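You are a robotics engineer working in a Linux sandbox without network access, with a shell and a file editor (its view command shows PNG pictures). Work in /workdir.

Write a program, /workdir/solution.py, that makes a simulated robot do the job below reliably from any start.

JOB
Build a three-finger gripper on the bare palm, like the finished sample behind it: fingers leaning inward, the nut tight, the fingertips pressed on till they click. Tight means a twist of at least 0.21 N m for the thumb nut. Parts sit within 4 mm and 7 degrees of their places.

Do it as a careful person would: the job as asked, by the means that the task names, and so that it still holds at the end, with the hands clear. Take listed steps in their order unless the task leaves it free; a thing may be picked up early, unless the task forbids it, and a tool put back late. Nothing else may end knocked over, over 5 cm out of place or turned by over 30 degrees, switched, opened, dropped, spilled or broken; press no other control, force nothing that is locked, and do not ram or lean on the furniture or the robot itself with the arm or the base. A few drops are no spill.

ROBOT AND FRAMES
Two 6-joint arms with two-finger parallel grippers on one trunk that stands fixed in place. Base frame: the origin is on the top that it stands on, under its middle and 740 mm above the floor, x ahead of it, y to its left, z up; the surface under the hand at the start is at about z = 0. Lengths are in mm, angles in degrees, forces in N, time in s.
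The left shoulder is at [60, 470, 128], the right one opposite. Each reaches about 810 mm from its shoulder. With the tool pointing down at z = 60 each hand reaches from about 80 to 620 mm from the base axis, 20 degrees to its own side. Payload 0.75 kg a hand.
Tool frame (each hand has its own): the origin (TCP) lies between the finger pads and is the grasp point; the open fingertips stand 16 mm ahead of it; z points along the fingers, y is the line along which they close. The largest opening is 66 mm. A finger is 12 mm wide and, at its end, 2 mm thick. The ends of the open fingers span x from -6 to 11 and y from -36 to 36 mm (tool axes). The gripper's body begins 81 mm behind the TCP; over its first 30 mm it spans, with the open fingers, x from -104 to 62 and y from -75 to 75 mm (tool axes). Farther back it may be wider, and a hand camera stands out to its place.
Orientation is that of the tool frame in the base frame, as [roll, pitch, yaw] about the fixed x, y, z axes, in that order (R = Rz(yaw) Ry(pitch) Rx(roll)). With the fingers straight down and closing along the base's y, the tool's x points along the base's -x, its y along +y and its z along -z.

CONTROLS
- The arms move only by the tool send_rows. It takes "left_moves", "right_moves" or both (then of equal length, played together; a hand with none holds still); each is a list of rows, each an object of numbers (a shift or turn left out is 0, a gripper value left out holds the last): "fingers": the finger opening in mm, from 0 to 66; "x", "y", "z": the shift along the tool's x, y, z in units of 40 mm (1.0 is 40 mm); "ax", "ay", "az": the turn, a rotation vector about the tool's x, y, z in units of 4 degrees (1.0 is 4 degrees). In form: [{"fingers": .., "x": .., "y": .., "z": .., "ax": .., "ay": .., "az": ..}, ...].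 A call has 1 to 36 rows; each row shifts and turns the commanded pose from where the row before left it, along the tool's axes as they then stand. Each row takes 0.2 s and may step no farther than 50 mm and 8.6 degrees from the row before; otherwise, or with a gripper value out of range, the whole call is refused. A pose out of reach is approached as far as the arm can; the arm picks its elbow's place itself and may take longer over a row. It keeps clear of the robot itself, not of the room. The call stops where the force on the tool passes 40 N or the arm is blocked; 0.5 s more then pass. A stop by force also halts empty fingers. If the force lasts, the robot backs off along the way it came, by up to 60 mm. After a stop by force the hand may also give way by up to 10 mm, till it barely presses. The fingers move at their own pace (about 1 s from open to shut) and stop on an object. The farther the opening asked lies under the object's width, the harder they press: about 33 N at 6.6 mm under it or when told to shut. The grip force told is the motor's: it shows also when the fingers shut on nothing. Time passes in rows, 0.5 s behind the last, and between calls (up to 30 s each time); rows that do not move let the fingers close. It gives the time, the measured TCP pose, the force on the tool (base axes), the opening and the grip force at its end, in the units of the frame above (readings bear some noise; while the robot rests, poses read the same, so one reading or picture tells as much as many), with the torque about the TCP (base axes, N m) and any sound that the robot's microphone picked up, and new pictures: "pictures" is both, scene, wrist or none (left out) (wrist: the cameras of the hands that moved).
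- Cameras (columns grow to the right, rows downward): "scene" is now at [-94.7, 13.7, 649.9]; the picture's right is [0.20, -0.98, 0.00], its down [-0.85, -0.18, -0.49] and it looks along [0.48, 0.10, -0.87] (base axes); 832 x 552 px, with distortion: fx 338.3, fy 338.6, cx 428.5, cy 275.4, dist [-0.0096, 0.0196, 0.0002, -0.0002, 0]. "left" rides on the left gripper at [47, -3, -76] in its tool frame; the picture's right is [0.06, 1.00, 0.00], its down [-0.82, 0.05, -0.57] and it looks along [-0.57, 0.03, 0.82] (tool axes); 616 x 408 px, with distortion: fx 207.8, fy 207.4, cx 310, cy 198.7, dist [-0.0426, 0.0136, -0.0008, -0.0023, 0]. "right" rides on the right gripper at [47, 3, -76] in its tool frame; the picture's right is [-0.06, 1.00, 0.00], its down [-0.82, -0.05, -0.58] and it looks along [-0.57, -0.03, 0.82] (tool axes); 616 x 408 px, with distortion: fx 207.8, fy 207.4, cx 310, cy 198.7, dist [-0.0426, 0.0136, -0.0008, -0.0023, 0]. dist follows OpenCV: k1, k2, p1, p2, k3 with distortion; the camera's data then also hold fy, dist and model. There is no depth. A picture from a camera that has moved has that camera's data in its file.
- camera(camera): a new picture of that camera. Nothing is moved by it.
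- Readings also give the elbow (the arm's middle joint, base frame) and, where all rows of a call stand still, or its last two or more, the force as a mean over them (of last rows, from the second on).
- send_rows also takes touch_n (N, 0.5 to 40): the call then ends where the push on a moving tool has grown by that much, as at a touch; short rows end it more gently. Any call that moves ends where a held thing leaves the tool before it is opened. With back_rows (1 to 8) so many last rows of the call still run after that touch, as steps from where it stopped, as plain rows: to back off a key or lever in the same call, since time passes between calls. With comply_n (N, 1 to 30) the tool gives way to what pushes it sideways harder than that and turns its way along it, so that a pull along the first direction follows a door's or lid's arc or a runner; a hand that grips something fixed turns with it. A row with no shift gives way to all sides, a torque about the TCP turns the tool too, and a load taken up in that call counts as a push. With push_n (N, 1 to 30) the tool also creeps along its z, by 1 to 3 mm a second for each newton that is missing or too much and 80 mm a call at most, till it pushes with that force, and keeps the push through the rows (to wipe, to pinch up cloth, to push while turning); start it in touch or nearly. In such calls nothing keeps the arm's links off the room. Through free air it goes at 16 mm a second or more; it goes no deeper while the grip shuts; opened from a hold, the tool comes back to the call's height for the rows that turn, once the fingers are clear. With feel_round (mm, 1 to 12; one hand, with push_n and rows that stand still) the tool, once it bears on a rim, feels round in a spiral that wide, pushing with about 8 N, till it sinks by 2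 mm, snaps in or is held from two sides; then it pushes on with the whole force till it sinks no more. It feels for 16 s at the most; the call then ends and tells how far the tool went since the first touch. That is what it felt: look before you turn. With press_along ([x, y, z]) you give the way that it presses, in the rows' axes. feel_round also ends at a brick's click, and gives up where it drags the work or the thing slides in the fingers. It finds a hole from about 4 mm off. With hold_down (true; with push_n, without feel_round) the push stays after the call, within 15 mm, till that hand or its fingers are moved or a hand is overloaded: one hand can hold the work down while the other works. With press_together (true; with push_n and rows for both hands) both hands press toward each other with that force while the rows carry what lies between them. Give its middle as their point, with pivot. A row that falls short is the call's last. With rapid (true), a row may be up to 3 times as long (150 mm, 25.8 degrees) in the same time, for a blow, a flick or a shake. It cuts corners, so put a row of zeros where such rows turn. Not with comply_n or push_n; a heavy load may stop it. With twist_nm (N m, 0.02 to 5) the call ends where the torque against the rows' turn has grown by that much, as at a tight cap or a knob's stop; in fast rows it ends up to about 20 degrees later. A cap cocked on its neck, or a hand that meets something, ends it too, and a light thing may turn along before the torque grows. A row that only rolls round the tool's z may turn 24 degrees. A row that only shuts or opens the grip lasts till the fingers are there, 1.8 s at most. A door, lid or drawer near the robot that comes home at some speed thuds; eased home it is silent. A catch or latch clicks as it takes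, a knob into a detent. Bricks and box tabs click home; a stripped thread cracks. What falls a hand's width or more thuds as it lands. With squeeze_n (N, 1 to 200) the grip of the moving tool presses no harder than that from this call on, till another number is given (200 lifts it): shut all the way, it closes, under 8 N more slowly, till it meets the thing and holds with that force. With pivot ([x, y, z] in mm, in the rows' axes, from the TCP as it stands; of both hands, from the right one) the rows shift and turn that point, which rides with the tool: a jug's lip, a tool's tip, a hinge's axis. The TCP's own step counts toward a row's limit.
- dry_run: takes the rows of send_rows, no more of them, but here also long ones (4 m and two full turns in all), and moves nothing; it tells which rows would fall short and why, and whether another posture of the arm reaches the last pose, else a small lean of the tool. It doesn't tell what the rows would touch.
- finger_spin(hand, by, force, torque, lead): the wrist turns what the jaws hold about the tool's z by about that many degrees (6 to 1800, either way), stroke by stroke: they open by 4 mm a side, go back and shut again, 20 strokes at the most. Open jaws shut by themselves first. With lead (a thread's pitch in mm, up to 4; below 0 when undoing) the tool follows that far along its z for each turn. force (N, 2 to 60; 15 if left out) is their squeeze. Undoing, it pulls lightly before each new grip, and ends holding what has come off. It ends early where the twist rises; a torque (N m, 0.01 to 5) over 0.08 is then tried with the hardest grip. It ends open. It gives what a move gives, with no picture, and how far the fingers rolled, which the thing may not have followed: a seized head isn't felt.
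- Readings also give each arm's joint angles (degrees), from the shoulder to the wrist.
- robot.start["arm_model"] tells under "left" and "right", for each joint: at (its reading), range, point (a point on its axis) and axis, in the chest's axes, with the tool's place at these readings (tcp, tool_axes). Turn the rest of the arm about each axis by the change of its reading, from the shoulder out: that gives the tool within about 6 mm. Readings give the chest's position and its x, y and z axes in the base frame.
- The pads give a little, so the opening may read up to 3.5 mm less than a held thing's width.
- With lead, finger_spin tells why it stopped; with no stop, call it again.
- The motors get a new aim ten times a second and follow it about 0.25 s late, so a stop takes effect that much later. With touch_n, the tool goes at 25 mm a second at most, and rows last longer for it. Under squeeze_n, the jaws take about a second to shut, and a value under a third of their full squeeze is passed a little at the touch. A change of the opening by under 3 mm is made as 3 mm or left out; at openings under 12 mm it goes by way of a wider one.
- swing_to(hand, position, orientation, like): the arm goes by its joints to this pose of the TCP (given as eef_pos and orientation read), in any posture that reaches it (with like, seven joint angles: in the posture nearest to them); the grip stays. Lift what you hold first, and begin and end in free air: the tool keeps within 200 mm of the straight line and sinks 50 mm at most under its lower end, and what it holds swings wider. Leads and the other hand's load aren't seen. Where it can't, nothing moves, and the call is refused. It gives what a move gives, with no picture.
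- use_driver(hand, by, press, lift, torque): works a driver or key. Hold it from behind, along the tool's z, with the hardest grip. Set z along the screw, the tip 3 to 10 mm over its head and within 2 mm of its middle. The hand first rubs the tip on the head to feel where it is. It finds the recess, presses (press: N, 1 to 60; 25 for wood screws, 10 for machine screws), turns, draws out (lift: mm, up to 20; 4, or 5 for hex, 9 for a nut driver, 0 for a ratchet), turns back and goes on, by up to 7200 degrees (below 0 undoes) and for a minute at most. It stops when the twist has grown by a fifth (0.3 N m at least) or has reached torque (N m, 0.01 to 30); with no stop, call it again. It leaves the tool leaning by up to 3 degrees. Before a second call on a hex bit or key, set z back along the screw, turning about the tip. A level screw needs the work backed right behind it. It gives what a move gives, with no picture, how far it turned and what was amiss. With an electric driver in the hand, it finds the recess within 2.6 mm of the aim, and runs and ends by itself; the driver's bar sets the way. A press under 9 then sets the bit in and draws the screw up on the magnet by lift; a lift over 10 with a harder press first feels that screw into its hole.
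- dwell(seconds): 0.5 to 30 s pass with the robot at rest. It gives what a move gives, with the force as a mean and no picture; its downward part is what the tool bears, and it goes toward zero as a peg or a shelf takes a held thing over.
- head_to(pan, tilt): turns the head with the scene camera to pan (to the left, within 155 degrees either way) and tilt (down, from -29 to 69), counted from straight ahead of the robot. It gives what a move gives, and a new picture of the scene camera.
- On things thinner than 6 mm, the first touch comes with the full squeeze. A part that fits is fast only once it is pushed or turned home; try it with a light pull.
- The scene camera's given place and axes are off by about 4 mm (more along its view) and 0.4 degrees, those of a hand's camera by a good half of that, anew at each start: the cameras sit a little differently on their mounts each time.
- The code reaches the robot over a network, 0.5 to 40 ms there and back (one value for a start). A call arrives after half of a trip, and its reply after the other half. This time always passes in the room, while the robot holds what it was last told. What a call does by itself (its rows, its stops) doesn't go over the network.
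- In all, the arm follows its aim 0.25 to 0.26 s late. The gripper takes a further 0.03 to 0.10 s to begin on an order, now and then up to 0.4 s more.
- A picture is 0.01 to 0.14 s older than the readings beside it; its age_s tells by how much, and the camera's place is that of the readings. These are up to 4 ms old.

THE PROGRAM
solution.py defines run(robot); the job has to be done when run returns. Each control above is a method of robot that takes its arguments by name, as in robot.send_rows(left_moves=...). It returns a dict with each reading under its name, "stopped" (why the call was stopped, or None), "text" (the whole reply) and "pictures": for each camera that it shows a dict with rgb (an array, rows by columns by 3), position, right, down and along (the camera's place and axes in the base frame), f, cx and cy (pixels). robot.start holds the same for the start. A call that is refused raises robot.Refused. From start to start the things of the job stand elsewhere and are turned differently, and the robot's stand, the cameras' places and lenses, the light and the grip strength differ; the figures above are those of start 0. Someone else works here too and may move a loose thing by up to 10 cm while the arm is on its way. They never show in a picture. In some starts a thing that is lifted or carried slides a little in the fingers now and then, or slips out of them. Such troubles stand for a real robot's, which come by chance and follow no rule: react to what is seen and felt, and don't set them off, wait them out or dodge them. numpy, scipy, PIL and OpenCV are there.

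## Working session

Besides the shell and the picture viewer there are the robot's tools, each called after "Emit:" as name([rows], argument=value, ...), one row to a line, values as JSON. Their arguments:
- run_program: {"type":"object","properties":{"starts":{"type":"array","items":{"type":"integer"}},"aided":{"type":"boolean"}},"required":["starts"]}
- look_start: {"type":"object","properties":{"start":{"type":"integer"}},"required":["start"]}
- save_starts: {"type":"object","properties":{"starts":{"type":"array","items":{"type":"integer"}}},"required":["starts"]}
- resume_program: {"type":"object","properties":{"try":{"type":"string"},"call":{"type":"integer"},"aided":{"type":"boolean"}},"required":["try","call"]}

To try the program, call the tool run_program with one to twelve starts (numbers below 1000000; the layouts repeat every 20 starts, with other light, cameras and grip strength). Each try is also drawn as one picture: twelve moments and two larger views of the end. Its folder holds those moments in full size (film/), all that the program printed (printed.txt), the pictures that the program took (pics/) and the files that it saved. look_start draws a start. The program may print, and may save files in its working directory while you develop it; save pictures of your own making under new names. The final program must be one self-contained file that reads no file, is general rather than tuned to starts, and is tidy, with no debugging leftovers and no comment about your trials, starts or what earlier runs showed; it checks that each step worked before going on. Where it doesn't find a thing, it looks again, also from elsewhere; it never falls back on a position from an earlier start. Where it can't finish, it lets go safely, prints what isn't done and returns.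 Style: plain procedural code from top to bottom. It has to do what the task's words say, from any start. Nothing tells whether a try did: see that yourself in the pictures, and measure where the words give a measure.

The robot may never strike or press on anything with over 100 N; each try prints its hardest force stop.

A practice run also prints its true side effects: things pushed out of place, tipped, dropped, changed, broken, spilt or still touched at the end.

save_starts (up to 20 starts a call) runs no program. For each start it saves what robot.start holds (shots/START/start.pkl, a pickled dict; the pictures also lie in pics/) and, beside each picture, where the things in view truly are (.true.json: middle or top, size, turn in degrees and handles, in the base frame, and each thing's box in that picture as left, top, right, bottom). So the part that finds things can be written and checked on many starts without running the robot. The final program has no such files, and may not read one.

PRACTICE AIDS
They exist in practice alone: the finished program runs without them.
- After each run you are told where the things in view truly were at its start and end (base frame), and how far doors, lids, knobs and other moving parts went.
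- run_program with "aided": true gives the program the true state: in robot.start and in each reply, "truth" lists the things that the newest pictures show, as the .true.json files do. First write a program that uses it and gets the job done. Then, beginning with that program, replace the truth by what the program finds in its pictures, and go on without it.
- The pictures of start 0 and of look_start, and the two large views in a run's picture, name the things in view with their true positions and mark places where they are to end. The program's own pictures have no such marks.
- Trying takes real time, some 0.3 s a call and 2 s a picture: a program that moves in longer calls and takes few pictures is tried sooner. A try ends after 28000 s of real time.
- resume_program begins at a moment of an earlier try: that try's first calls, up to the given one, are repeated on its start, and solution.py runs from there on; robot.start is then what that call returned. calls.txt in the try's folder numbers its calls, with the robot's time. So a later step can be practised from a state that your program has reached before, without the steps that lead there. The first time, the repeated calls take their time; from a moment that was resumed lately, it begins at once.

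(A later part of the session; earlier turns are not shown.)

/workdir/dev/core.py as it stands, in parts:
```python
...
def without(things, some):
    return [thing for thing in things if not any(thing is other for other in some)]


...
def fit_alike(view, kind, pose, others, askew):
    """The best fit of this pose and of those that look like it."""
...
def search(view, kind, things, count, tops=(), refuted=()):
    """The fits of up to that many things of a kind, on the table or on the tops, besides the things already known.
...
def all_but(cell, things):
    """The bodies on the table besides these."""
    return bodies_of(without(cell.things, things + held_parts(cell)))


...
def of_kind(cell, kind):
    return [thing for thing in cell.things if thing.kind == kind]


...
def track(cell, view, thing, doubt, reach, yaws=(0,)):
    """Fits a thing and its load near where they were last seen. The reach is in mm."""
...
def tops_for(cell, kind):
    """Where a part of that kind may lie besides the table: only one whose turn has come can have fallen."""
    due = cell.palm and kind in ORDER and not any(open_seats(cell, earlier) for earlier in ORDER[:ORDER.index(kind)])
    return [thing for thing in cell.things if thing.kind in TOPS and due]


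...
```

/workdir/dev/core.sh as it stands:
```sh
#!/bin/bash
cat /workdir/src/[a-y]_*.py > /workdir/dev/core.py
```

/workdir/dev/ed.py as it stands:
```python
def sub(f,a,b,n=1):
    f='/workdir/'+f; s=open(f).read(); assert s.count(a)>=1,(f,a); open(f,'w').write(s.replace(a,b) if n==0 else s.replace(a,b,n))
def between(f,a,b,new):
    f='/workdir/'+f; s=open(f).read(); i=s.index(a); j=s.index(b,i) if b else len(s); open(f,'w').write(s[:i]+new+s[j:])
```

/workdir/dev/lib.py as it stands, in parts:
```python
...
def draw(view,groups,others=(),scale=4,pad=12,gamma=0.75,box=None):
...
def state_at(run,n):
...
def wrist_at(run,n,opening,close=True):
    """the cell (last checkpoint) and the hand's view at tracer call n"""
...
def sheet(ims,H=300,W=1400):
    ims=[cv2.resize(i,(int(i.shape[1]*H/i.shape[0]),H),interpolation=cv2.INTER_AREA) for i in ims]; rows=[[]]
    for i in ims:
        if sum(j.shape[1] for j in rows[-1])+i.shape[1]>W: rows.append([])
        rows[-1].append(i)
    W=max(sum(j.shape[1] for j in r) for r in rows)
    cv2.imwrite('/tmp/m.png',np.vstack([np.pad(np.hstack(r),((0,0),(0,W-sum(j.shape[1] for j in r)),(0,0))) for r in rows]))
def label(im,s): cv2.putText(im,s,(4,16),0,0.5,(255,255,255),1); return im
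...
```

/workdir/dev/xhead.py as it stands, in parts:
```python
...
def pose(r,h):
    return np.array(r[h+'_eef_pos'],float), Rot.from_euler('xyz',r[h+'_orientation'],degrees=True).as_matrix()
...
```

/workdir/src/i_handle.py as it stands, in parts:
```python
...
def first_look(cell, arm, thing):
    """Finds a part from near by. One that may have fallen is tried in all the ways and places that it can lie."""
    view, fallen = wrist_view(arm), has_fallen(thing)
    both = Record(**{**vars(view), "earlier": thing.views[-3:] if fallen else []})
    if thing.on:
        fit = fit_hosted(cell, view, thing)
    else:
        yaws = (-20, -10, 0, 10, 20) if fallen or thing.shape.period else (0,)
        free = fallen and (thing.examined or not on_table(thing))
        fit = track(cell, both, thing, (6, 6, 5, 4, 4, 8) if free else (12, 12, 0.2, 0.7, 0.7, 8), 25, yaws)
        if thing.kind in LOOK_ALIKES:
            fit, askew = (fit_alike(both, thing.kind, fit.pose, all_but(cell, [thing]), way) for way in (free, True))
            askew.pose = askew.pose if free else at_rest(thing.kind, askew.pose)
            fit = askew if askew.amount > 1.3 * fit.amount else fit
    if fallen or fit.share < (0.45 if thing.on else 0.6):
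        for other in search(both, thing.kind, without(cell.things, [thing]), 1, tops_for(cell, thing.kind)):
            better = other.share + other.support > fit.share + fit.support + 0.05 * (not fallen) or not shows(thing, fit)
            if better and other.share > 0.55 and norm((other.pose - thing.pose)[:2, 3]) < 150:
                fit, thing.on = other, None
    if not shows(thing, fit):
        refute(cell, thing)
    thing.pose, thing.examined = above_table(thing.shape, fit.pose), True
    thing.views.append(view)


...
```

Emit:
run_program(starts=[251,252,259,260,261,262,263,264,265,266,267,268], aided=true)

```text
start 251: the program ran to its end; ended at 750 s after 514 calls; force stops 0; side effects: none; picture: runs/040_start251/film.png
truly, at the start (base frame, mm): gripper palm middle [342.0, -79.0, 48.0], turned -110.0 degrees; clamp plate middle [190.0, -24.0, 11.0], turned 31.0 degrees; knuckle middle [465.0, 77.0, 19.0], turned 17.0 degrees; gripper finger middle [365.0, -244.0, 55.0], turned -101.0 degrees; knuckle middle [187.0, 133.0, 19.0], turned 57.0 degrees; gripper finger middle [354.0, -298.0, 55.0], turned -101.0 degrees; knuckle middle [372.0, 176.0, 19.0], turned 145.0 degrees; gripper finger middle [343.0, -352.0, 55.0], turned -101.0 degrees; thumb nut middle [248.0, 94.0, 8.0], turned 92.0 degrees; rubber fingertip middle [192.0, -237.0, 14.0], turned -66.0 degrees; rubber fingertip middle [144.0, -217.0, 14.0], turned -58.0 degrees; rubber fingertip middle [231.0, -357.0, 14.0], turned -79.0 degrees; finger holder middle [353.0, -302.0, 12.0], turned -101.0 degrees
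truly, at the end (base frame, mm): gripper palm middle [342.0, -80.0, 48.0], turned -110.0 degrees; clamp plate middle [342.0, -80.0, 69.0], turned 25.0 degrees; knuckle middle [380.0, -94.0, 65.0], turned -21.0 degrees; gripper finger middle [307.0, -109.0, 115.0], turned -141.0 degrees; knuckle middle [311.0, -106.0, 65.0], turned -141.0 degrees; gripper finger middle [384.0, -96.0, 115.0], turned -21.0 degrees; knuckle middle [336.0, -40.0, 65.0], turned 100.0 degrees; gripper finger middle [335.0, -36.0, 115.0], turned 101.0 degrees; thumb nut middle [342.0, -80.0, 87.0], turned 51.0 degrees; rubber fingertip middle [314.0, -103.0, 168.0], turned -87.0 degrees; rubber fingertip middle [337.0, -44.0, 168.0], turned 38.0 degrees; rubber fingertip middle [376.0, -93.0, 168.0], turned -56.0 degrees; finger holder middle [351.0, -303.0, 12.0], turned -102.0 degrees; safety goggles middle [640.0, -590.0, 37.0], turned -77.0 degrees; calculator middle [640.0, 490.0, 10.0], turned -91.0 degrees
The gripper is built.

start 252: the program ran to its end; ended at 700 s after 483 calls; force stops 0; side effects: none; picture: runs/040_start252/film.png
truly, at the start (base frame, mm): gripper palm middle [275.0, -131.0, 48.0], turned -61.0 degrees; clamp plate middle [143.0, 47.0, 11.0], turned 1.0 degrees; knuckle middle [82.0, 150.0, 19.0], turned -108.0 degrees; gripper finger middle [398.0, -298.0, 55.0], turned -112.0 degrees; knuckle middle [398.0, 172.0, 19.0], turned 24.0 degrees; gripper finger middle [377.0, -349.0, 55.0], turned -112.0 degrees; knuckle middle [333.0, -3.0, 19.0], turned 171.0 degrees; gripper finger middle [357.0, -400.0, 55.0], turned -112.0 degrees; thumb nut middle [304.0, 261.0, 8.0], turned 90.0 degrees; rubber fingertip middle [261.0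, -277.0, 14.0], turned -64.0 degrees; rubber fingertip middle [140.0, -272.0, 14.0], turned -116.0 degrees; rubber fingertip middle [180.0, -335.0, 14.0], turned -78.0 degrees; calculator middle [590.0, 440.0, 10.0], turned -91.0 degrees; finger holder middle [376.0, -353.0, 12.0], turned -112.0 degrees
truly, at the end (base frame, mm): gripper palm middle [275.0, -132.0, 48.0], turned -63.0 degrees; clamp plate middle [275.0, -132.0, 69.0], turned -17.0 degrees; knuckle middle [273.0, -172.0, 65.0], turned -93.0 degrees; gripper finger middle [273.0, -177.0, 115.0], turned -94.0 degrees; knuckle middle [311.0, -114.0, 65.0], turned 27.0 degrees; gripper finger middle [237.0, -107.0, 115.0], turned 147.0 degrees; knuckle middle [241.0, -110.0, 65.0], turned 147.0 degrees; gripper finger middle [315.0, -111.0, 115.0], turned 26.0 degrees; thumb nut middle [275.0, -132.0, 87.0], turned -80.0 degrees; rubber fingertip middle [244.0, -112.0, 168.0], turned -53.0 degrees; rubber fingertip middle [307.0, -115.0, 168.0], turned -164.0 degrees; rubber fingertip middle [273.0, -168.0, 168.0], turned -36.0 degrees; finger holder middle [374.0, -354.0, 12.0], turned -112.0 degrees; safety goggles middle [590.0, -640.0, 37.0], turned -77.0 degrees; calculator middle [590.0, 440.0, 10.0], turned -91.0 degrees
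The gripper is built.

start 259: the program ran to its end; ended at 784 s after 546 calls; force stops 0; side effects: none; picture: runs/040_start259/film.png
truly, at the start (base frame, mm): gripper palm middle [357.0, 111.0, 48.0], turned -87.0 degrees; clamp plate middle [351.0, 313.0, 11.0], turned 38.0 degrees; knuckle middle [127.0, 258.0, 19.0], turned 140.0 degrees; gripper finger middle [349.0, -76.0, 55.0], turned -62.0 degrees; knuckle middle [445.0, 268.0, 19.0], turned -67.0 degrees; gripper finger middle [375.0, -125.0, 55.0], turned -62.0 degrees; knuckle middle [217.0, 116.0, 19.0], turned 95.0 degrees; gripper finger middle [400.0, -174.0, 55.0], turned -62.0 degrees; thumb nut middle [278.0, 414.0, 8.0], turned -7.0 degrees; rubber fingertip middle [209.0, -33.0, 14.0], turned -72.0 degrees; rubber fingertip middle [192.0, -118.0, 14.0], turned -42.0 degrees; rubber fingertip middle [276.0, -213.0, 14.0], turned -105.0 degrees; finger holder middle [376.0, -128.0, 12.0], turned -62.0 degrees
truly, at the end (base frame, mm): gripper palm middle [318.0, 173.0, 48.0], turned -86.0 degrees; clamp plate middle [318.0, 173.0, 69.0], turned 44.0 degrees; knuckle middle [296.0, 206.0, 65.0], turned 124.0 degrees; gripper finger middle [363.0, 177.0, 115.0], turned 4.0 degrees; knuckle middle [359.0, 176.0, 65.0], turned 4.0 degrees; gripper finger middle [293.0, 210.0, 115.0], turned 125.0 degrees; knuckle middle [301.0, 137.0, 65.0], turned -116.0 degrees; gripper finger middle [299.0, 133.0, 115.0], turned -117.0 degrees; thumb nut middle [318.0, 173.0, 87.0], turned -64.0 degrees; rubber fingertip middle [298.0, 203.0, 168.0], turned -53.0 degrees; rubber fingertip middle [303.0, 141.0, 168.0], turned -15.0 degrees; rubber fingertip middle [355.0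, 176.0, 168.0], turned -71.0 degrees; safety goggles middle [640.0, -440.0, 37.0], turned -77.0 degrees; finger holder middle [376.0, -127.0, 12.0], turned -63.0 degrees
Trouble: the sights of the palm disagree
The gripper is built.

start 260: the program ran to its end; ended at 789 s after 553 calls; force stops 0; side effects: none; picture: runs/040_start260/film.png
truly, at the start (base frame, mm): gripper palm middle [280.0, -63.0, 48.0], turned -68.0 degrees; clamp plate middle [207.0, 264.0, 11.0], turned 74.0 degrees; knuckle middle [124.0, 85.0, 19.0], turned -113.0 degrees; gripper finger middle [452.0, -229.0, 55.0], turned -67.0 degrees; knuckle middle [424.0, -93.0, 19.0], turned -142.0 degrees; gripper finger middle [474.0, -280.0, 55.0], turned -67.0 degrees; knuckle middle [437.0, 77.0, 19.0], turned -81.0 degrees; gripper finger middle [496.0, -330.0, 55.0], turned -67.0 degrees; thumb nut middle [348.0, 185.0, 8.0], turned -125.0 degrees; rubber fingertip middle [330.0, -201.0, 14.0], turned -76.0 degrees; rubber fingertip middle [319.0, -298.0, 14.0], turned 113.0 degrees; rubber fingertip middle [190.0, -228.0, 14.0], turned -124.0 degrees; finger holder middle [475.0, -283.0, 12.0], turned -67.0 degrees
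truly, at the end (base frame, mm): gripper palm middle [333.0, 8.0, 48.0], turned -68.0 degrees; clamp plate middle [334.0, 8.0, 69.0], turned 66.0 degrees; knuckle middle [301.0, 33.0, 65.0], turned 142.0 degrees; gripper finger middle [327.0, -36.0, 115.0], turned -99.0 degrees; knuckle middle [328.0, -32.0, 65.0], turned -99.0 degrees; gripper finger middle [375.0, 25.0, 115.0], turned 22.0 degrees; knuckle middle [371.0, 23.0, 65.0], turned 22.0 degrees; gripper finger middle [298.0, 36.0, 115.0], turned 142.0 degrees; thumb nut middle [333.0, 8.0, 87.0], turned -149.0 degrees; rubber fingertip middle [328.0, -27.0, 168.0], turned -39.0 degrees; rubber fingertip middle [305.0, 31.0, 168.0], turned 90.0 degrees; rubber fingertip middle [366.0, 21.0, 168.0], turned 18.0 degrees; finger holder middle [474.0, -284.0, 12.0], turned -67.0 degrees; safety goggles middle [640.0, -590.0, 37.0], turned -77.0 degrees; calculator middle [640.0, 490.0, 10.0], turned -91.0 degrees
Trouble: the palm is not where it was seen
The gripper is built.

start 261: the program ran to its end; ended at 737 s after 517 calls; force stops 0; side effects: none; picture: runs/040_start261/film.png
truly, at the start (base frame, mm): gripper palm middle [241.0, -92.0, 48.0], turned 120.0 degrees; clamp plate middle [455.0, -58.0, 11.0], turned -71.0 degrees; knuckle middle [344.0, 163.0, 19.0], turned -106.0 degrees; gripper finger middle [334.0, -241.0, 55.0], turned -69.0 degrees; knuckle middle [433.0, 30.0, 19.0], turned 96.0 degrees; gripper finger middle [354.0, -293.0, 55.0], turned -69.0 degrees; knuckle middle [91.0, 102.0, 19.0], turned 15.0 degrees; gripper finger middle [373.0, -344.0, 55.0], turned -69.0 degrees; thumb nut middle [396.0, 144.0, 8.0], turned -7.0 degrees; rubber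 fingertip middle [176.0, -236.0, 14.0], turned -77.0 degrees; rubber fingertip middle [196.0, -346.0, 14.0], turned -103.0 degrees; rubber fingertip middle [133.0, -321.0, 14.0], turned -84.0 degrees; finger holder middle [355.0, -296.0, 12.0], turned -69.0 degrees; calculator middle [640.0, 440.0, 10.0], turned -91.0 degrees
truly, at the end (base frame, mm): gripper palm middle [241.0, -95.0, 48.0], turned 120.0 degrees; clamp plate middle [241.0, -95.0, 69.0], turned -58.0 degrees; knuckle middle [206.0, -114.0, 65.0], turned -150.0 degrees; gripper finger middle [202.0, -116.0, 115.0], turned -151.0 degrees; knuckle middle [241.0, -54.0, 65.0], turned 90.0 degrees; gripper finger middle [280.0, -117.0, 115.0], turned -31.0 degrees; knuckle middle [276.0, -115.0, 65.0], turned -31.0 degrees; gripper finger middle [241.0, -49.0, 115.0], turned 90.0 degrees; thumb nut middle [241.0, -95.0, 87.0], turned -54.0 degrees; rubber fingertip middle [272.0, -112.0, 168.0], turned -63.0 degrees; rubber fingertip middle [241.0, -58.0, 168.0], turned -58.0 degrees; rubber fingertip middle [210.0, -112.0, 168.0], turned -40.0 degrees; finger holder middle [352.0, -297.0, 12.0], turned -69.0 degrees; safety goggles middle [640.0, -640.0, 37.0], turned -77.0 degrees
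The gripper is built.

start 262: the program ran to its end; ended at 720 s after 471 calls; force stops 0; side effects: none; picture: runs/040_start262/film.png
truly, at the start (base frame, mm): gripper palm middle [269.0, -64.0, 48.0], turned -94.0 degrees; clamp plate middle [436.0, 101.0, 11.0], turned 141.0 degrees; knuckle middle [429.0, 182.0, 19.0], turned -47.0 degrees; gripper finger middle [489.0, -68.0, 55.0], turned -87.0 degrees; knuckle middle [388.0, 9.0, 19.0], turned -123.0 degrees; gripper finger middle [492.0, -123.0, 55.0], turned -87.0 degrees; knuckle middle [268.0, 321.0, 19.0], turned -96.0 degrees; gripper finger middle [495.0, -178.0, 55.0], turned -87.0 degrees; thumb nut middle [329.0, 127.0, 8.0], turned -44.0 degrees; rubber fingertip middle [134.0, -132.0, 14.0], turned 37.0 degrees; rubber fingertip middle [201.0, -240.0, 14.0], turned 15.0 degrees; rubber fingertip middle [137.0, -274.0, 14.0], turned -90.0 degrees; finger holder middle [492.0, -127.0, 12.0], turned -87.0 degrees
truly, at the end (base frame, mm): gripper palm middle [269.0, -65.0, 48.0], turned -94.0 degrees; clamp plate middle [269.0, -64.0, 69.0], turned 123.0 degrees; knuckle middle [309.0, -67.0, 65.0], turned -4.0 degrees; gripper finger middle [314.0, -67.0, 115.0], turned -5.0 degrees; knuckle middle [247.0, -98.0, 65.0], turned -124.0 degrees; gripper finger middle [249.0, -25.0, 115.0], turned 116.0 degrees; knuckle middle [251.0, -29.0, 65.0], turned 116.0 degrees; gripper finger middle [244.0, -101.0, 115.0], turned -124.0 degrees; thumb nut middle [269.0, -65.0, 87.0], turned -95.0 degrees; rubber fingertip middle [249.0, -94.0, 168.0], turned 18.0 degrees; rubber fingertip middle [305.0, -67.0, 168.0], turned 25.0 degrees; rubber fingertip middle [253.0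, -32.0, 168.0], turned -110.0 degrees; safety goggles middle [640.0, -540.0, 37.0], turned -77.0 degrees
The gripper is built.

start 263: the program ran to its end; ended at 740 s after 515 calls; force stops 0; side effects: none; picture: runs/040_start263/film.png
truly, at the start (base frame, mm): gripper palm middle [278.0, -44.0, 48.0], turned 151.0 degrees; clamp plate middle [305.0, 119.0, 11.0], turned -151.0 degrees; knuckle middle [432.0, 97.0, 19.0], turned 28.0 degrees; gripper finger middle [390.0, -191.0, 55.0], turned -76.0 degrees; knuckle middle [444.0, 19.0, 19.0], turned 25.0 degrees; gripper finger middle [403.0, -245.0, 55.0], turned -76.0 degrees; knuckle middle [341.0, 335.0, 19.0], turned -72.0 degrees; gripper finger middle [416.0, -298.0, 55.0], turned -76.0 degrees; thumb nut middle [213.0, 122.0, 8.0], turned 84.0 degrees; rubber fingertip middle [142.0, -103.0, 14.0], turned -67.0 degrees; rubber fingertip middle [274.0, -207.0, 14.0], turned -107.0 degrees; rubber fingertip middle [104.0, -301.0, 14.0], turned -65.0 degrees; finger holder middle [404.0, -248.0, 12.0], turned -76.0 degrees
truly, at the end (base frame, mm): gripper palm middle [276.0, -46.0, 48.0], turned 151.0 degrees; clamp plate middle [276.0, -46.0, 69.0], turned -150.0 degrees; knuckle middle [256.0, -11.0, 65.0], turned 121.0 degrees; gripper finger middle [254.0, -85.0, 115.0], turned -119.0 degrees; knuckle middle [317.0, -45.0, 65.0], turned 1.0 degrees; gripper finger middle [321.0, -45.0, 115.0], turned 1.0 degrees; knuckle middle [256.0, -81.0, 65.0], turned -119.0 degrees; gripper finger middle [254.0, -7.0, 115.0], turned 121.0 degrees; thumb nut middle [276.0, -46.0, 87.0], turned -6.0 degrees; rubber fingertip middle [258.0, -78.0, 168.0], turned -81.0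 degrees; rubber fingertip middle [313.0, -45.0, 168.0], turned -78.0 degrees; rubber fingertip middle [258.0, -15.0, 168.0], turned -94.0 degrees; safety goggles middle [590.0, -540.0, 37.0], turned -77.0 degrees; finger holder middle [402.0, -248.0, 12.0], turned -77.0 degrees; calculator middle [590.0, 540.0, 10.0], turned -91.0 degrees
The gripper is built.

start 264: the program ran to its end; ended at 755 s after 483 calls; force stops 0; side effects: none; picture: runs/040_start264/film.png
truly, at the start (base frame, mm): gripper palm middle [162.0, -58.0, 48.0], turned -171.0 degrees; clamp plate middle [387.0, -45.0, 11.0], turned 26.0 degrees; knuckle middle [298.0, -136.0, 19.0], turned -172.0 degrees; gripper finger middle [363.0, -229.0, 55.0], turned -112.0 degrees; knuckle middle [118.0, 220.0, 19.0], turned 83.0 degrees; gripper finger middle [342.0, -280.0, 55.0], turned -112.0 degrees; knuckle middle [357.0, 229.0, 19.0], turned -2.0 degrees; gripper finger middle [321.0, -331.0, 55.0], turned -112.0 degrees; thumb nut middle [264.0, 116.0, 8.0], turned -85.0 degrees; rubber fingertip middle [32.0, -103.0, 14.0], turned -10.0 degrees; rubber fingertip middle [100.0, -181.0, 14.0], turned -1.0 degrees; rubber fingertip middle [90.0, -241.0, 14.0], turned -127.0 degrees; finger holder middle [341.0, -283.0, 12.0], turned -112.0 degrees
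truly, at the end (base frame, mm): gripper palm middle [159.0, -61.0, 48.0], turned -169.0 degrees; clamp plate middle [158.0, -61.0, 69.0], turned 52.0 degrees; knuckle middle [121.0, -48.0, 65.0], turned 161.0 degrees; gripper finger middle [168.0, -104.0, 115.0], turned -80.0 degrees; knuckle middle [167.0, -100.0, 65.0], turned -79.0 degrees; gripper finger middle [117.0, -46.0, 115.0], turned 161.0 degrees; knuckle middle [189.0, -34.0, 65.0], turned 41.0 degrees; gripper finger middle [193.0, -31.0, 115.0], turned 40.0 degrees; thumb nut middle [159.0, -61.0, 87.0], turned -113.0 degrees; rubber fingertip middle [186.0, -37.0, 168.0], turned 74.0 degrees; rubber fingertip middle [166.0, -96.0, 168.0], turned 11.0 degrees; rubber fingertip middle [125.0, -49.0, 168.0], turned -116.0 degrees; finger holder middle [339.0, -285.0, 12.0], turned -113.0 degrees; safety goggles middle [540.0, -590.0, 37.0], turned -77.0 degrees; calculator middle [540.0, 490.0, 10.0], turned -91.0 degrees
The gripper is built.

start 265: the program ran to its end; ended at 763 s after 512 calls; force stops 0; side effects: none; picture: runs/040_start265/film.png
truly, at the start (base frame, mm): gripper palm middle [349.0, -89.0, 48.0], turned -71.0 degrees; clamp plate middle [391.0, 120.0, 11.0], turned 6.0 degrees; knuckle middle [432.0, 230.0, 19.0], turned -119.0 degrees; gripper finger middle [378.0, -247.0, 55.0], turned -88.0 degrees; knuckle middle [245.0, 48.0, 19.0], turned 120.0 degrees; gripper finger middle [381.0, -302.0, 55.0], turned -88.0 degrees; knuckle middle [496.0, 236.0, 19.0], turned 135.0 degrees; gripper finger middle [383.0, -357.0, 55.0], turned -88.0 degrees; thumb nut middle [465.0, 160.0, 8.0], turned -75.0 degrees; rubber fingertip middle [156.0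, -156.0, 14.0], turned -112.0 degrees; rubber fingertip middle [147.0, -215.0, 14.0], turned 132.0 degrees; rubber fingertip middle [154.0, -301.0, 14.0], turned -78.0 degrees; finger holder middle [381.0, -305.0, 12.0], turned -88.0 degrees
truly, at the end (base frame, mm): gripper palm middle [346.0, -91.0, 48.0], turned -69.0 degrees; clamp plate middle [345.0, -90.0, 69.0], turned -45.0 degrees; knuckle middle [340.0, -130.0, 65.0], turned -100.0 degrees; gripper finger middle [339.0, -135.0, 115.0], turned -100.0 degrees; knuckle middle [315.0, -65.0, 65.0], turned 141.0 degrees; gripper finger middle [311.0, -62.0, 115.0], turned 140.0 degrees; knuckle middle [384.0, -76.0, 65.0], turned 21.0 degrees; gripper finger middle [388.0, -75.0, 115.0], turned 21.0 degrees; thumb nut middle [346.0, -91.0, 87.0], turned -177.0 degrees; rubber fingertip middle [317.0, -67.0, 168.0], turned -135.0 degrees; rubber fingertip middle [380.0, -78.0, 168.0], turned 19.0 degrees; rubber fingertip middle [341.0, -126.0, 168.0], turned -56.0 degrees; finger holder middle [380.0, -305.0, 12.0], turned -88.0 degrees; safety goggles middle [640.0, -590.0, 37.0], turned -77.0 degrees; calculator middle [640.0, 490.0, 10.0], turned -91.0 degrees
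The gripper is built.

start 266: the program ran to its end; ended at 821 s after 527 calls; force stops 0; side effects: none; picture: runs/040_start266/film.png
truly, at the start (base frame, mm): gripper palm middle [166.0, -17.0, 48.0], turned -69.0 degrees; clamp plate middle [-103.0, 290.0, 11.0], turned 152.0 degrees; knuckle middle [38.0, -176.0, 19.0], turned -122.0 degrees; gripper finger middle [318.0, -156.0, 9.0], turned 70.0 degrees; knuckle middle [323.0, -38.0, 19.0], turned -147.0 degrees; gripper finger middle [285.0, -258.0, 55.0], turned -118.0 degrees; knuckle middle [315.0, 277.0, 19.0], turned -138.0 degrees; gripper finger middle [260.0, -307.0, 55.0], turned -118.0 degrees; thumb nut middle [81.0, 227.0, 8.0], turned -161.0 degrees; rubber fingertip middle [31.0, -104.0, 14.0], turned -125.0 degrees; rubber fingertip middle [105.0, -136.0, 14.0], turned 121.0 degrees; rubber fingertip middle [76.0, -255.0, 14.0], turned -35.0 degrees; finger holder middle [284.0, -261.0, 12.0], turned -118.0 degrees
truly, at the end (base frame, mm): gripper palm middle [165.0, -19.0, 48.0], turned -70.0 degrees; clamp plate middle [165.0, -20.0, 69.0], turned -145.0 degrees; knuckle middle [134.0, 7.0, 65.0], turned 140.0 degrees; gripper finger middle [157.0, -63.0, 115.0], turned -100.0 degrees; knuckle middle [158.0, -59.0, 65.0], turned -100.0 degrees; gripper finger middle [131.0, 10.0, 115.0], turned 140.0 degrees; knuckle middle [203.0, -5.0, 65.0], turned 20.0 degrees; gripper finger middle [207.0, -3.0, 115.0], turned 20.0 degrees; thumb nut middle [165.0, -19.0, 87.0], turned -175.0 degrees; rubber fingertip middle [199.0, -6.0, 168.0], turned 15.0 degrees; rubber fingertip middle [137.0, 5.0, 168.0], turned 95.0 degrees; rubber fingertip middle [159.0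, -55.0, 168.0], turned -45.0 degrees; safety goggles middle [490.0, -540.0, 37.0], turned -77.0 degrees; finger holder middle [283.0, -261.0, 12.0], turned -118.0 degrees; calculator middle [490.0, 540.0, 10.0], turned -91.0 degrees
The gripper is built.

start 267: the program ran to its end; ended at 814 s after 567 calls; force stops 0; side effects: none; picture: runs/040_start267/film.png
truly, at the start (base frame, mm): gripper palm middle [159.0, 70.0, 48.0], turned -92.0 degrees; clamp plate middle [258.0, -69.0, 11.0], turned 177.0 degrees; knuckle middle [155.0, 206.0, 19.0], turned -42.0 degrees; gripper finger middle [280.0, -178.0, 55.0], turned -73.0 degrees; knuckle middle [86.0, -64.0, 19.0], turned -140.0 degrees; gripper finger middle [296.0, -231.0, 55.0], turned -73.0 degrees; knuckle middle [20.0, 108.0, 19.0], turned -56.0 degrees; gripper finger middle [312.0, -283.0, 55.0], turned -73.0 degrees; thumb nut middle [311.0, 275.0, 8.0], turned -27.0 degrees; rubber fingertip middle [96.0, -172.0, 14.0], turned -90.0 degrees; rubber fingertip middle [194.0, -201.0, 14.0], turned 102.0 degrees; rubber fingertip middle [175.0, -284.0, 14.0], turned -106.0 degrees; finger holder middle [297.0, -234.0, 12.0], turned -73.0 degrees; safety goggles middle [490.0, -540.0, 37.0], turned -77.0 degrees
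truly, at the end (base frame, mm): gripper palm middle [159.0, 72.0, 48.0], turned -92.0 degrees; clamp plate middle [160.0, 71.0, 69.0], turned 177.0 degrees; knuckle middle [138.0, 38.0, 65.0], turned -122.0 degrees; gripper finger middle [136.0, 35.0, 115.0], turned -122.0 degrees; knuckle middle [200.0, 70.0, 65.0], turned -2.0 degrees; gripper finger middle [139.0, 112.0, 115.0], turned 117.0 degrees; knuckle middle [141.0, 108.0, 65.0], turned 118.0 degrees; gripper finger middle [204.0, 70.0, 115.0], turned -4.0 degrees; thumb nut middle [159.0, 72.0, 87.0], turned -95.0 degrees; rubber fingertip middle [196.0, 71.0, 168.0], turned -169.0 degrees; rubber fingertip middle [140.0, 42.0, 168.0], turned 30.0 degrees; rubber fingertip middle [143.0, 104.0, 168.0], turned 133.0 degrees; safety goggles middle [490.0, -540.0, 37.0], turned -77.0 degrees; calculator middle [490.0, 540.0, 10.0], turned -91.0 degrees; finger holder middle [297.0, -234.0, 12.0], turned -73.0 degrees
The gripper is built.

start 268: the program ran to its end; ended at 886 s after 573 calls; force stops 0; side effects: none; picture: runs/040_start268/film.png
truly, at the start (base frame, mm): gripper palm middle [260.0, 52.0, 48.0], turned 80.0 degrees; clamp plate middle [298.0, 186.0, 11.0], turned -4.0 degrees; knuckle middle [193.0, 181.0, 19.0], turned 75.0 degrees; gripper finger middle [422.0, -73.0, 55.0], turned -87.0 degrees; knuckle middle [237.0, -83.0, 19.0], turned -100.0 degrees; gripper finger middle [424.0, -128.0, 55.0], turned -87.0 degrees; knuckle middle [215.0, 330.0, 19.0], turned -88.0 degrees; gripper finger middle [427.0, -182.0, 55.0], turned -87.0 degrees; thumb nut middle [281.0, 322.0, 8.0], turned -98.0 degrees; rubber fingertip middle [269.0, -161.0, 14.0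], turned -110.0 degrees; rubber fingertip middle [322.0, -198.0, 14.0], turned -56.0 degrees; rubber fingertip middle [112.0, -166.0, 14.0], turned -81.0 degrees; finger holder middle [424.0, -131.0, 12.0], turned -87.0 degrees
truly, at the end (base frame, mm): gripper palm middle [259.0, 53.0, 48.0], turned 79.0 degrees; clamp plate middle [259.0, 53.0, 69.0], turned -3.0 degrees; knuckle middle [286.0, 83.0, 65.0], turned 49.0 degrees; gripper finger middle [215.0, 62.0, 115.0], turned 170.0 degrees; knuckle middle [219.0, 61.0, 65.0], turned 169.0 degrees; gripper finger middle [273.0, 10.0, 115.0], turned -71.0 degrees; knuckle middle [272.0, 14.0, 65.0], turned -71.0 degrees; gripper finger middle [289.0, 86.0, 115.0], turned 48.0 degrees; thumb nut middle [259.0, 53.0, 87.0], turned -164.0 degrees; rubber fingertip middle [270.0, 18.0, 168.0], turned 180.0 degrees; rubber fingertip middle [223.0, 60.0, 168.0], turned -22.0 degrees; rubber fingertip middle [283.0, 80.0, 168.0], turned -53.0 degrees; safety goggles middle [590.0, -540.0, 37.0], turned -77.0 degrees; calculator middle [590.0, 540.0, 10.0], turned -91.0 degrees
Trouble: the knuckle is not where it was seen
The gripper is built.
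```

```bash
cd /workdir; python3 - <<'E'
import glob,re,numpy as np,collections
np.set_printoptions(suppress=True,precision=1,linewidth=200)
C=collections.defaultdict(list); 
for f in sorted(glob.glob('/workdir/runs/0[34]?_start*/out.txt')):
    if f.split('/')[-2][:3] not in('033','038','040'): continue
    cur=None
    for l in open(f,errors='ignore'):
        w=l.split()
        if len(w)<2: continue
        if w[1]=='plan': kind,side,pitch,wd=w[2],w[3],w[5],w[7]
        if w[1]=='mount' and len(w)==2: cur=dict(k=kind,s=side,p=pitch,w=wd,n=0,run=f.split('/')[-2],at=w[0],e=[],pushes=0); C[kind].append(cur)
        if w[1]=='line_up': cur['n']+=1
        if w[1]=='pushed' and cur: cur['pushes']+=1
        if w[1]=='relerr': cur['e'].append(np.array(l.split('[')[1].split(']')[0].split(),float))
for k,v in C.items():
    print(k,len(v),'line-ups',sorted(collections.Counter(c['n'] for c in v).items()), sorted(collections.Counter(c['pushes'] for c in v).items()) if k=='tip' else '')
    by=collections.defaultdict(list)
    for c in v: by[c['p'],c['w']].append(c)
    for p,cs in sorted(by.items()):
        E=np.array([c['e'][1] for c in cs if len(c['e'])>1])
        print('   ',p,len(cs),'mean n %.2f'%np.mean([c['n'] for c in cs]),'max',max(c['n'] for c in cs), *( [len(E),E.mean(0),E.std(0)] if len(E) else []))
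    for c in v:
        if c['n']>2: print('      !',c['run'],c['at'],c['s'],c['p'],c['n'],c['e'][1::2])
E
grep -a -B4 -A3 "TROUBLE" runs/040_start268/out.txt | cut -c1-200
```

```text
knuckle 110 line-ups [(0, 1), (1, 98), (2, 9), (4, 1), (6, 1)] 
    ('-15', '24.0') 10 mean n 1.00 max 2 4 [-0.1 -0.  -0.6] [0.2 0.5 0.5]
    ('-15', '24.2') 10 mean n 1.00 max 1 2 [-0.5 -0.8 -0.5] [0.2 0.2 0.1]
    ('-30', '24.0') 1 mean n 2.00 max 2 1 [ 0.5 -0.4 -1.2] [0. 0. 0.]
    ('0', '24.0') 32 mean n 1.28 max 6 9 [0.2 0.  0.3] [0.5 0.5 0.6]
    ('0', '24.2') 33 mean n 1.15 max 2 11 [ 0.   0.1 -0.4] [0.5 0.5 0.5]
    ('15', '24.0') 11 mean n 1.00 max 1 4 [0.  0.  0.7] [0.2 0.7 0.3]
    ('15', '24.2') 9 mean n 1.11 max 2 3 [-0.4  0.3  0.1] [0.5 0.6 0.5]
    ('30', '24.2') 4 mean n 1.00 max 1 2 [-0.1  0.4 -0.8] [0.3 0.2 0.3]
      ! 033_start198 40 left 0 6 []
      ! 033_start198 116 left 0 4 []
plate 36 line-ups [(1, 36)] 
    ('0', '23.8') 15 mean n 1.00 max 1 7 [ 0.6 -0.1 -1.3] [0.2 0.5 0.3]
    ('15', '23.8') 15 mean n 1.00 max 1 4 [ 0.   0.1 -0.6] [0.3 0.4 0.3]
    ('30', '23.8') 6 mean n 1.00 max 1 1 [-0.2 -0.3 -1.3] [0. 0. 0.]
nut 36 line-ups [(1, 36)] 
    ('0', '29.6') 11 mean n 1.00 max 1 4 [ 0.4  0.1 -1.2] [0.3 0.4 0.5]
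    ('15', '29.6') 21 mean n 1.00 max 1 6 [-0.4 -0.1  0.1] [0.3 0.6 0.4]
    ('30', '29.6') 4 mean n 1.00 max 1 2 [-0.1 -0.3 -0.6] [0.3 0.4 0.1]
finger 117 line-ups [(1, 117)] 
    ('-15', '18.0') 15 mean n 1.00 max 1 6 [-0.7 -0.2 -0.9] [0.8 1.  1.3]
    ('-46', '20.0') 1 mean n 1.00 max 1 1 [ 1.2  0.8 -1.5] [0. 0. 0.]
    ('0', '18.0') 81 mean n 1.00 max 1 26 [ 0.1  0.1 -1.3] [0.6 0.6 0.7]
    ('15', '18.0') 11 mean n 1.00 max 1 3 [-0.3  0.2 -0.5] [0.6 0.6 0.4]
    ('30', '18.0') 4 mean n 1.00 max 1 2 [-0.8  0.3  0.2] [0.  0.1 0.2]
    ('45', '18.0') 2 mean n 1.00 max 1
    ('45', '20.0') 2 mean n 1.00 max 1
    ('45', '24.4') 1 mean n 1.00 max 1
tip 110 line-ups [(0, 1), (1, 109)] [(0, 1), (1, 100), (2, 8), (3, 1)]
    ('0', '22.0') 77 mean n 0.99 max 1 24 [-0.1  0.3 -0.7] [0.6 0.5 0.9]
    ('15', '22.0') 26 mean n 1.00 max 1 9 [-0.1 -0.1 -1.6] [1.1 0.6 0.6]
    ('30', '22.0') 5 mean n 1.00 max 1 3 [ 0.2  0.5 -0.7] [0.6 0.3 0.7]
    ('45', '22.0') 2 mean n 1.00 max 1
 63  track knuckle share 0.97 amt 100 cover 0.87 [-0.92  1.63 -0.07 -0.09  0.1   0.33]
 63  first knuckle share 0.95 [191. 184.  19.] tilt 0
 63 pick
 65  track knuckle share 0.07 amt 8 cover 0.00 [ 3.9  -5.32  0.07  0.21  0.04 -0.97]
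 65  TROUBLE in pick : the knuckle is not where it was seen
 65 back_off
 70 survey stand 561 175 0/0; sample* 561 175 0/0; palm 258 55 50/0; plate 296 187 0/0; knuckle* 274 9 -70/0; knuckle 234 -89 -100/0; nut 279 323 0/0; holder 422 -130 93/0; finger* 426 -184 -86/0; fin
 70 inspect
--
518  LEFT TIP fast True push 14.3 click True [('finger', [273.0, 10.0, 115.0], 0), ('gertip', [270.0, 18.0, 168.0], 1)]
518 plan tip left pitch 30 w 22.0 cost 4.3 from [ 110.09 -164.11   -0.  ] to [279.55  80.71 156.4 ] seat tilt 0>1 1.8s real 852s
523  track tip share 0.73 amt 34 cover 0.60 [-0.02 -3.55  0.03 -0.03  0.09 -0.  ]
523  first tip share 0.69 [ 110. -165.   13.] tilt 180
523 TROUBLE in approach : replan
523 plan tip right pitch 135 w 22.0 cost 54.56 from [ 109.8  -165.34   26.81] to [144.25 -44.25  20.35] RELAY tilt 180>90 13.4s real 881s
529  track tip share 0.82 amt 51 cover 0.22 [-1.65  0.57 -2.63  0.14 -2.08  9.98]
529  first tip share 1.00 [ 111. -165.   15.] tilt 1
529 TROUBLE in approach : replan
529 plan tip left pitch 30 w 22.0 cost 4.08 from [ 110.35 -164.66    1.25] to [279.55  80.71 156.4 ] seat tilt 1>1 1.5s real 911s
535  track tip share 0.75 amt 35 cover 0.59 [-0.31 -2.48  0.06  0.14 -0.28 -0.4 ]
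535  first tip share 0.81 [ 110. -168.   13.] tilt 0
```

```bash
cd /workdir && dev/core.sh; cd dev; export OMP_NUM_THREADS=1 OPENBLAS_NUM_THREADS=1; cat > t_x.py <<'E'
from lib import *
cell,arm,v=wrist_at('040_268',523,42)
cell=state_at('040_268',518)
th=min(of_kind(cell,'tip'),key=lambda t:norm(t.pose[:2,3]-[110,-164])); print(th.pose[:3,3],th.pose[2,2])
oth=all_but(cell,[th]); ims=[]
fit=track(cell,v,th,(12,12,0.2,0.7,0.7,8),25); print('track',fit.share,fit.amount)
ims.append(label(draw(v,[[(th.shape,fit.pose)]],oth,scale=330),'track'))
for way in (False,True):
    f=fit_alike(v,'tip',fit.pose,oth,way); print(way,f.pose[2,2],f.share,f.amount,f.merit,f.pose[:3,3])
    ims.append(label(draw(v,[[(th.shape,f.pose)]],oth,scale=330),'%s %.1f'%(way,f.pose[2,2])))
for o in search(v,'tip',without(cell.things,[th]),1,tops_for(cell,'tip')): print('search',o.pose[2,2],o.share,o.amount,o.pose[:3,3])
sheet(ims,330)
E
python3 t_x.py; grep -a -h "first tip" ../runs/0{33,38,40}_*/out.txt | awk '{print $NF}' | sort -n | uniq -c;  grep -a -h "first nut" ../runs/0{33,38,40}_*/out.txt | awk '{print $NF}' | sort -n | uniq -c
```

```text
[ 110.09 -164.11   -0.  ] 0.999999846928637
track 0.7469589621391101 34.646940466428326
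False -0.9999958702830017 0.6751103855074013 46.399288053260655 1.0607304452864685 [ 110.39 -166.32   26.83]
True 0.9999479945272949 0.9999999999999997 48.182756690979915 1.3086419232571966 [ 110.4  -164.81    4.44]
search -0.9999959658554967 0.675360016967657 46.42039356363456 [ 110.39 -166.31   26.83]
    111 0
      2 1
      1 6
      3 90
      1 91
      2 92
      1 93
      1 94
      2 95
      1 180
     36 0
      1 1
      3 2
      1 3
      1 7
```

View /tmp/m.png

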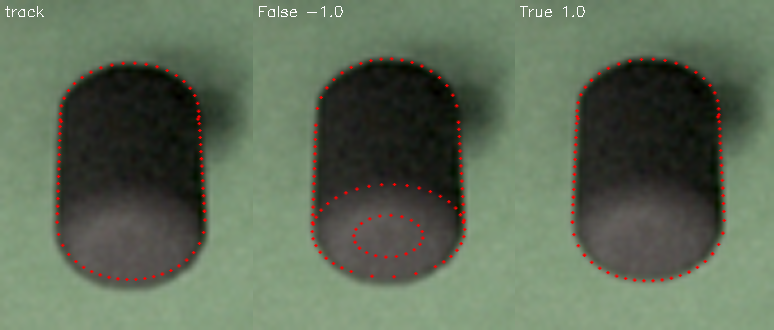

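```bash
cd /workdir/dev && cat t_first.py | head -40; export OMP_NUM_THREADS=1 OPENBLAS_NUM_THREADS=1; grep -a -H -E "first (tip|nut) .*tilt (1[5-8][0-9])" ../runs/03[4-7]_*/out.txt | cut -c1-120
```

```text
from lib import *
import re,core
num=lambda s:[float(x) for x in re.findall(r"-?\d+\.?\d*",s)]
kind=sys.argv[1]; ims=[]
class A: pass
for pre in sys.argv[2:]:
  for f in sorted(glob.glob('/workdir/runs/%s*/out.txt'%pre.replace('_','_start'))):
    run=f.split('/')[-2].replace('_start','_'); w=24; txt=''; ex=False; seen=0
    for l in open(f):
        t=l.split()
        if t[1]=='plan': w=float(t[7]); ex=False
        if t[1]=='examine': ex=True
        if t[1]!='first' or t[2]!=kind or ex: continue
        seen+=1
        if seen>6: break
        n=int(t[0]); x=num(l.split('share')[1])
        try: cell,arm,v=wrist_at(run,n,w+20)
        except Exception as e: continue
        ths=[th for th in cell.things if th.kind==kind and not th.on]
        if not ths: continue
        thing=min(ths,key=lambda th:norm(middle_of(th)-x[1:4]))
        if norm(middle_of(thing)-x[1:4])>25: continue
        core.wrist_view=lambda arm:v
        P0=thing.pose; res=[]
        for ch in LOOK_ALIKES[kind][:1]+(LOOK_ALIKES[kind][1:3] if not has_fallen(thing) and kind=='knuckle' else []):
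            thing.pose=P0@ch; thing.views=[]; thing.examined=has_fallen(thing); things=list(cell.things)
            try: first_look(cell,arm,thing)
            except Trouble: res.append('refuted'); cell.things=things; continue
            ang=min(norm(to_step(inv(P0)@p)[3:]) for p in alike(kind,thing.pose))
            fs=fit_edges(v,bodies_of([thing]),all_but(cell,[thing]),thing.pose,[1e-3]*6,reaches=(1.5,))
            res.append('%.0f/%.2f%s'%(ang,fs.share,'***' if ang>30 else ''))
            if ang>30: ims.append(label(draw(v,[bodies_of([thing])],scale=300),'%s %d'%(run,n)))
        txt+=' | %d (%.2f) %s'%(n,x[0],' '.join(res))
    print(run,txt,flush=True)
if ims: sheet(ims[:24],H=220)
../runs/036_start207/out.txt:221  first nut share 0.77 [242. 187.   7.] tilt 180
../runs/036_start207/out.txt:224  first nut share 0.84 [242. 188.   7.] tilt 179
../runs/036_start207/out.txt:244  first nut share 0.79 [301. -18.   8.] tilt 180
../runs/036_start207/out.txt:247  first nut share 0.81 [299. -18.   8.] tilt 176
../runs/036_start208/out.txt:243  first nut share 0.73 [252.  92.  70.] tilt 162
../runs/036_start208/out.txt:248  first nut share 0.72 [253.  91.  66.] tilt 161
../runs/037_start218/out.txt:198  first nut share 0.79 [350. 136.   7.] tilt 180
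../runs/037_start218/out.txt:201  first nut share 0.87 [351. 138.   8.] tilt 176
../runs/037_start218/out.txt:227  first nut share 0.76 [348. 138.   7.] tilt 180
../runs/037_start218/out.txt:230  first nut share 0.78 [349. 140.   8.] tilt 175
../runs/037_start218/out.txt:256  first nut share 0.88 [346. 139.   7.] tilt 180
../runs/037_start218/out.txt:259  first nut share 0.80 [348. 141.   8.] tilt 175
../runs/037_start218/out.txt:285  first nut share 0.83 [347. 137.   7.] tilt 180
../runs/037_start218/out.txt:288  first nut share 0.79 [348. 140.   8.] tilt 176
../runs/037_start219/out.txt:221  first nut share 0.75 [308. 429.   7.] tilt 180
../runs/037_start219/out.txt:224  first nut share 0.56 [308. 429.   8.] tilt 174
../runs/037_start219/out.txt:268  first nut share 0.79 [309. 369.   7.] tilt 180
../runs/037_start219/out.txt:271  first nut share 0.70 [309. 369.   8.] tilt 175
```

```bash
cd /workdir && PYTHONPATH=dev python3 - <<'E'
from ed import *
sub('src/i_handle.py','fit = askew if askew.amount > 1.3 * fit.amount else fit','fit = askew if askew.amount > 1.3 * fit.amount or askew.share > fit.share + 0.25 else fit')
E
dev/core.sh; cd dev; export OMP_NUM_THREADS=1 OPENBLAS_NUM_THREADS=1; (timeout 250 python3 t_first.py tip 040_268 040_26 | cut -c1-200 > /tmp/a.txt &  timeout 250 python3 t_first.py nut 037_218 037_219 036_207 040_26 | cut -c1-200 > /tmp/b.txt & timeout 250 python3 t_first.py knuckle 040_26 | cut -c1-250 > /tmp/c.txt; wait); cat /tmp/a.txt /tmp/b.txt /tmp/c.txt; cat t_plan.py | head -50
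```

```text
040_268  | 451 (1.00) 0/1.00 | 485 (0.97) 0/0.97 | 523 (0.69) 179/1.00*** | 529 (1.00) 1/0.82 | 535 (0.81) 1/0.82
040_260  | 442 (0.98) 0/1.00 | 475 (1.00) 0/1.00 | 509 (1.00) 0/1.00
040_261  | 423 (1.00) 0/1.00 | 451 (1.00) 0/1.00 | 482 (1.00) 0/1.00
040_262  | 371 (1.00) 0/1.00 | 398 (1.00) 0/1.00 | 431 (1.00) 0/1.00
040_263  | 411 (1.00) 0/1.00 | 442 (1.00) 0/1.00 | 474 (0.76) 0/0.88
040_264  | 387 (1.00) 0/1.00 | 413 (1.00) 0/1.00 | 445 (1.00) 0/1.00
040_265  | 407 (1.00) 0/1.00 | 439 (1.00) 0/1.00 | 472 (1.00) 0/1.00
040_266  | 414 (1.00) 0/1.00 | 450 (1.00) 0/1.00 | 484 (1.00) 0/1.00
040_267  | 443 (1.00) 0/1.00 | 476 (1.00) 0/1.00 | 511 (0.97) 0/0.97
040_268  | 451 (1.00) 0/1.00 | 485 (0.97) 0/0.97 | 523 (0.69) 179/1.00*** | 529 (1.00) 1/0.82 | 535 (0.81) 1/0.82
037_218  | 169 (0.41) 0/0.38 | 201 (0.87) 7/0.86 | 230 (0.78) 7/0.80 | 256 (0.88) 5/0.76 | 259 (0.80) 5/0.81 | 288 (0.79) 7/0.72
037_219  | 193 (0.38) 0/0.35 | 221 (0.75) 5/0.37 | 224 (0.56) 8/0.54 | 268 (0.79) 2/0.40 | 271 (0.70) 7/0.60 | 299 (0.83) 0/0.79
036_207  | 191 (0.78) 0/0.84 | 221 (0.77) 6/0.63 | 224 (0.84) 7/0.77 | 247 (0.81) 3/0.88 | 270 (0.78) 1/0.78 | 295 (0.87) 1/0.87
040_260  | 178 (0.71) 0/0.68
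040_261  | 152 (0.68) 0/0.69
040_262  | 153 (0.79) 0/0.80
040_263  | 150 (0.61) 0/0.64
040_264  | 148 (0.72) 0/0.76
040_265  | 181 (0.75) 0/0.76
040_266  | 149 (0.72) 0/0.76
040_267  | 175 (0.80) 0/0.80
040_268  | 172 (0.31) 0/0.37
040_260  | 41 (0.93) 2/0.94 2/0.94 2/0.95 | 71 (0.99) 1/0.94 1/0.94 1/0.94 | 114 (0.96) 1/0.95 1/0.95 1/0.95
040_261  | 33 (0.89) 2/0.89 2/0.89 2/0.89 | 61 (0.90) 0/0.90 0/0.89 0/0.89 | 94 (0.70) 0/0.68 0/0.68 0/0.66
040_262  | 33 (0.90) 1/0.89 1/0.89 1/0.89 | 61 (0.76) 0/0.76 0/0.77 0/0.75 | 90 (0.98) 0/0.94 0/0.95 0/0.94
040_263  | 34 (0.82) 0/0.83 0/0.76 0/0.76 | 63 (0.88) 0/0.89 0/0.88 0/0.88 | 91 (0.87) 0/0.84 0/0.85 1/0.85
040_264  | 33 (0.91) 1/0.92 1/0.91 1/0.91 | 60 (0.91) 1/0.91 1/0.91 1/0.91 | 86 (0.87) 1/0.87 1/0.86 1/0.86
040_265  | 33 (0.99) 1/0.99 1/0.99 1/0.99 | 59 (0.88) 3/0.89 3/0.89 3/0.89 | 93 (0.79) 3/0.77 3/0.77 1/0.83 | 114 (0.94) 0/0.92 0/0.92 0/0.92
040_266  | 33 (0.94) 0/0.94 0/0.94 0/0.94 | 58 (0.83) 1/0.87 0/0.83 0/0.83 | 85 (0.86) 1/0.93 1/0.93 1/0.92
040_267  | 32 (0.93) 0/0.97 0/0.97 0/0.93 | 64 (0.94) 0/0.94 0/0.93 0/0.93 | 104 (0.83) 0/0.84 0/0.83 1/0.81
040_268  | 33 (0.92) 0/0.92 0/0.92 0/0.92 | 63 (0.95) 0/0.95 0/0.95 0/0.95 | 82 (0.89) 0/0.89 0/0.89 0/0.89 | 110 (0.90) 1/0.91 1/0.91 1/0.89
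from lib import *
def offline_cell(s):
    st=pickle.load(open(f'../shots/{s}/start.pkl','rb'));robot=Record(start=st)
    cell=Record(robot=robot,arms={x:make_arm(robot,x) for x in('left','right')},scene_error=np.eye(4))
    for a in cell.arms.values(): a.q=joints(a,shift(300,a.shoulder[1],280)@DOWN)
    cell.things=[make_thing('mast',np.eye(4))]+[make_thing('base',shift(60,y,0)) for y in (470,-470)]
    v=view_of(f'../shots/{s}/pics/000_scene.png')
    for f in search(v,'stand',cell.things,1): t=make_thing('stand',f.pose); cell.things+=[t,make_thing('sample',t.pose,t)]
    for t in json.load(open(f'../shots/{s}/pics/000_scene.true.json'))['things']:
        if t['name'] in KIND:
            k,p=true_pose(t)
            if t['tilt']>45: p=search(v,'finger',cell.things+[make_thing('finger',true_pose(x)[1]) for x in json.load(open(f'../shots/{s}/pics/000_scene.true.json'))['things'] if x['name']=='gripper finger' and x['tilt']<45],1)[0].pose
            cell.things.append(make_thing(k,p))
    for f in of_kind(cell,'finger'):
        if f.pose[2,2]>.9: f.on=of_kind(cell,'holder')[0]
        else: f.pose=shift(*(np.array([318,-156])-place(f.pose,(-3.5,0,49))[:2]))@f.pose
    cell.palm=of_kind(cell,'palm')[0]
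    return cell
if __name__=='__main__':
  print({k:len(g) for k,g in GRASPS.items()})
  for s in map(int,sys.argv[1:]):
    cell=offline_cell(s);out=[];t0=time.time()
    for kind in('knuckle','plate','nut','finger','tip'):
        n=0
        while open_seats(cell,kind) and loose(cell,kind) and n<8:
            n+=1
            try:c=plan(cell,[t for t in loose(cell,kind) if kind=='finger' and not t.on] or loose(cell,kind),open_seats(cell,kind))
            except Trouble as e: out.append('!!'+str(e));break
            hop=any(c.thing is f for f in mounted(cell,kind))
            c.thing.pose=c.end;c.thing.on=c.seat.host if c.seat else None
            out.append('%s%s%d%s:%.0f'%(kind[0],c.side[0].upper(),c.grasp.pitch,('^' if hop else '') if c.seat else '~',c.cost))
    print(s,'%.0fs'%(time.time()-t0),' '.join(out),flush=True)
```

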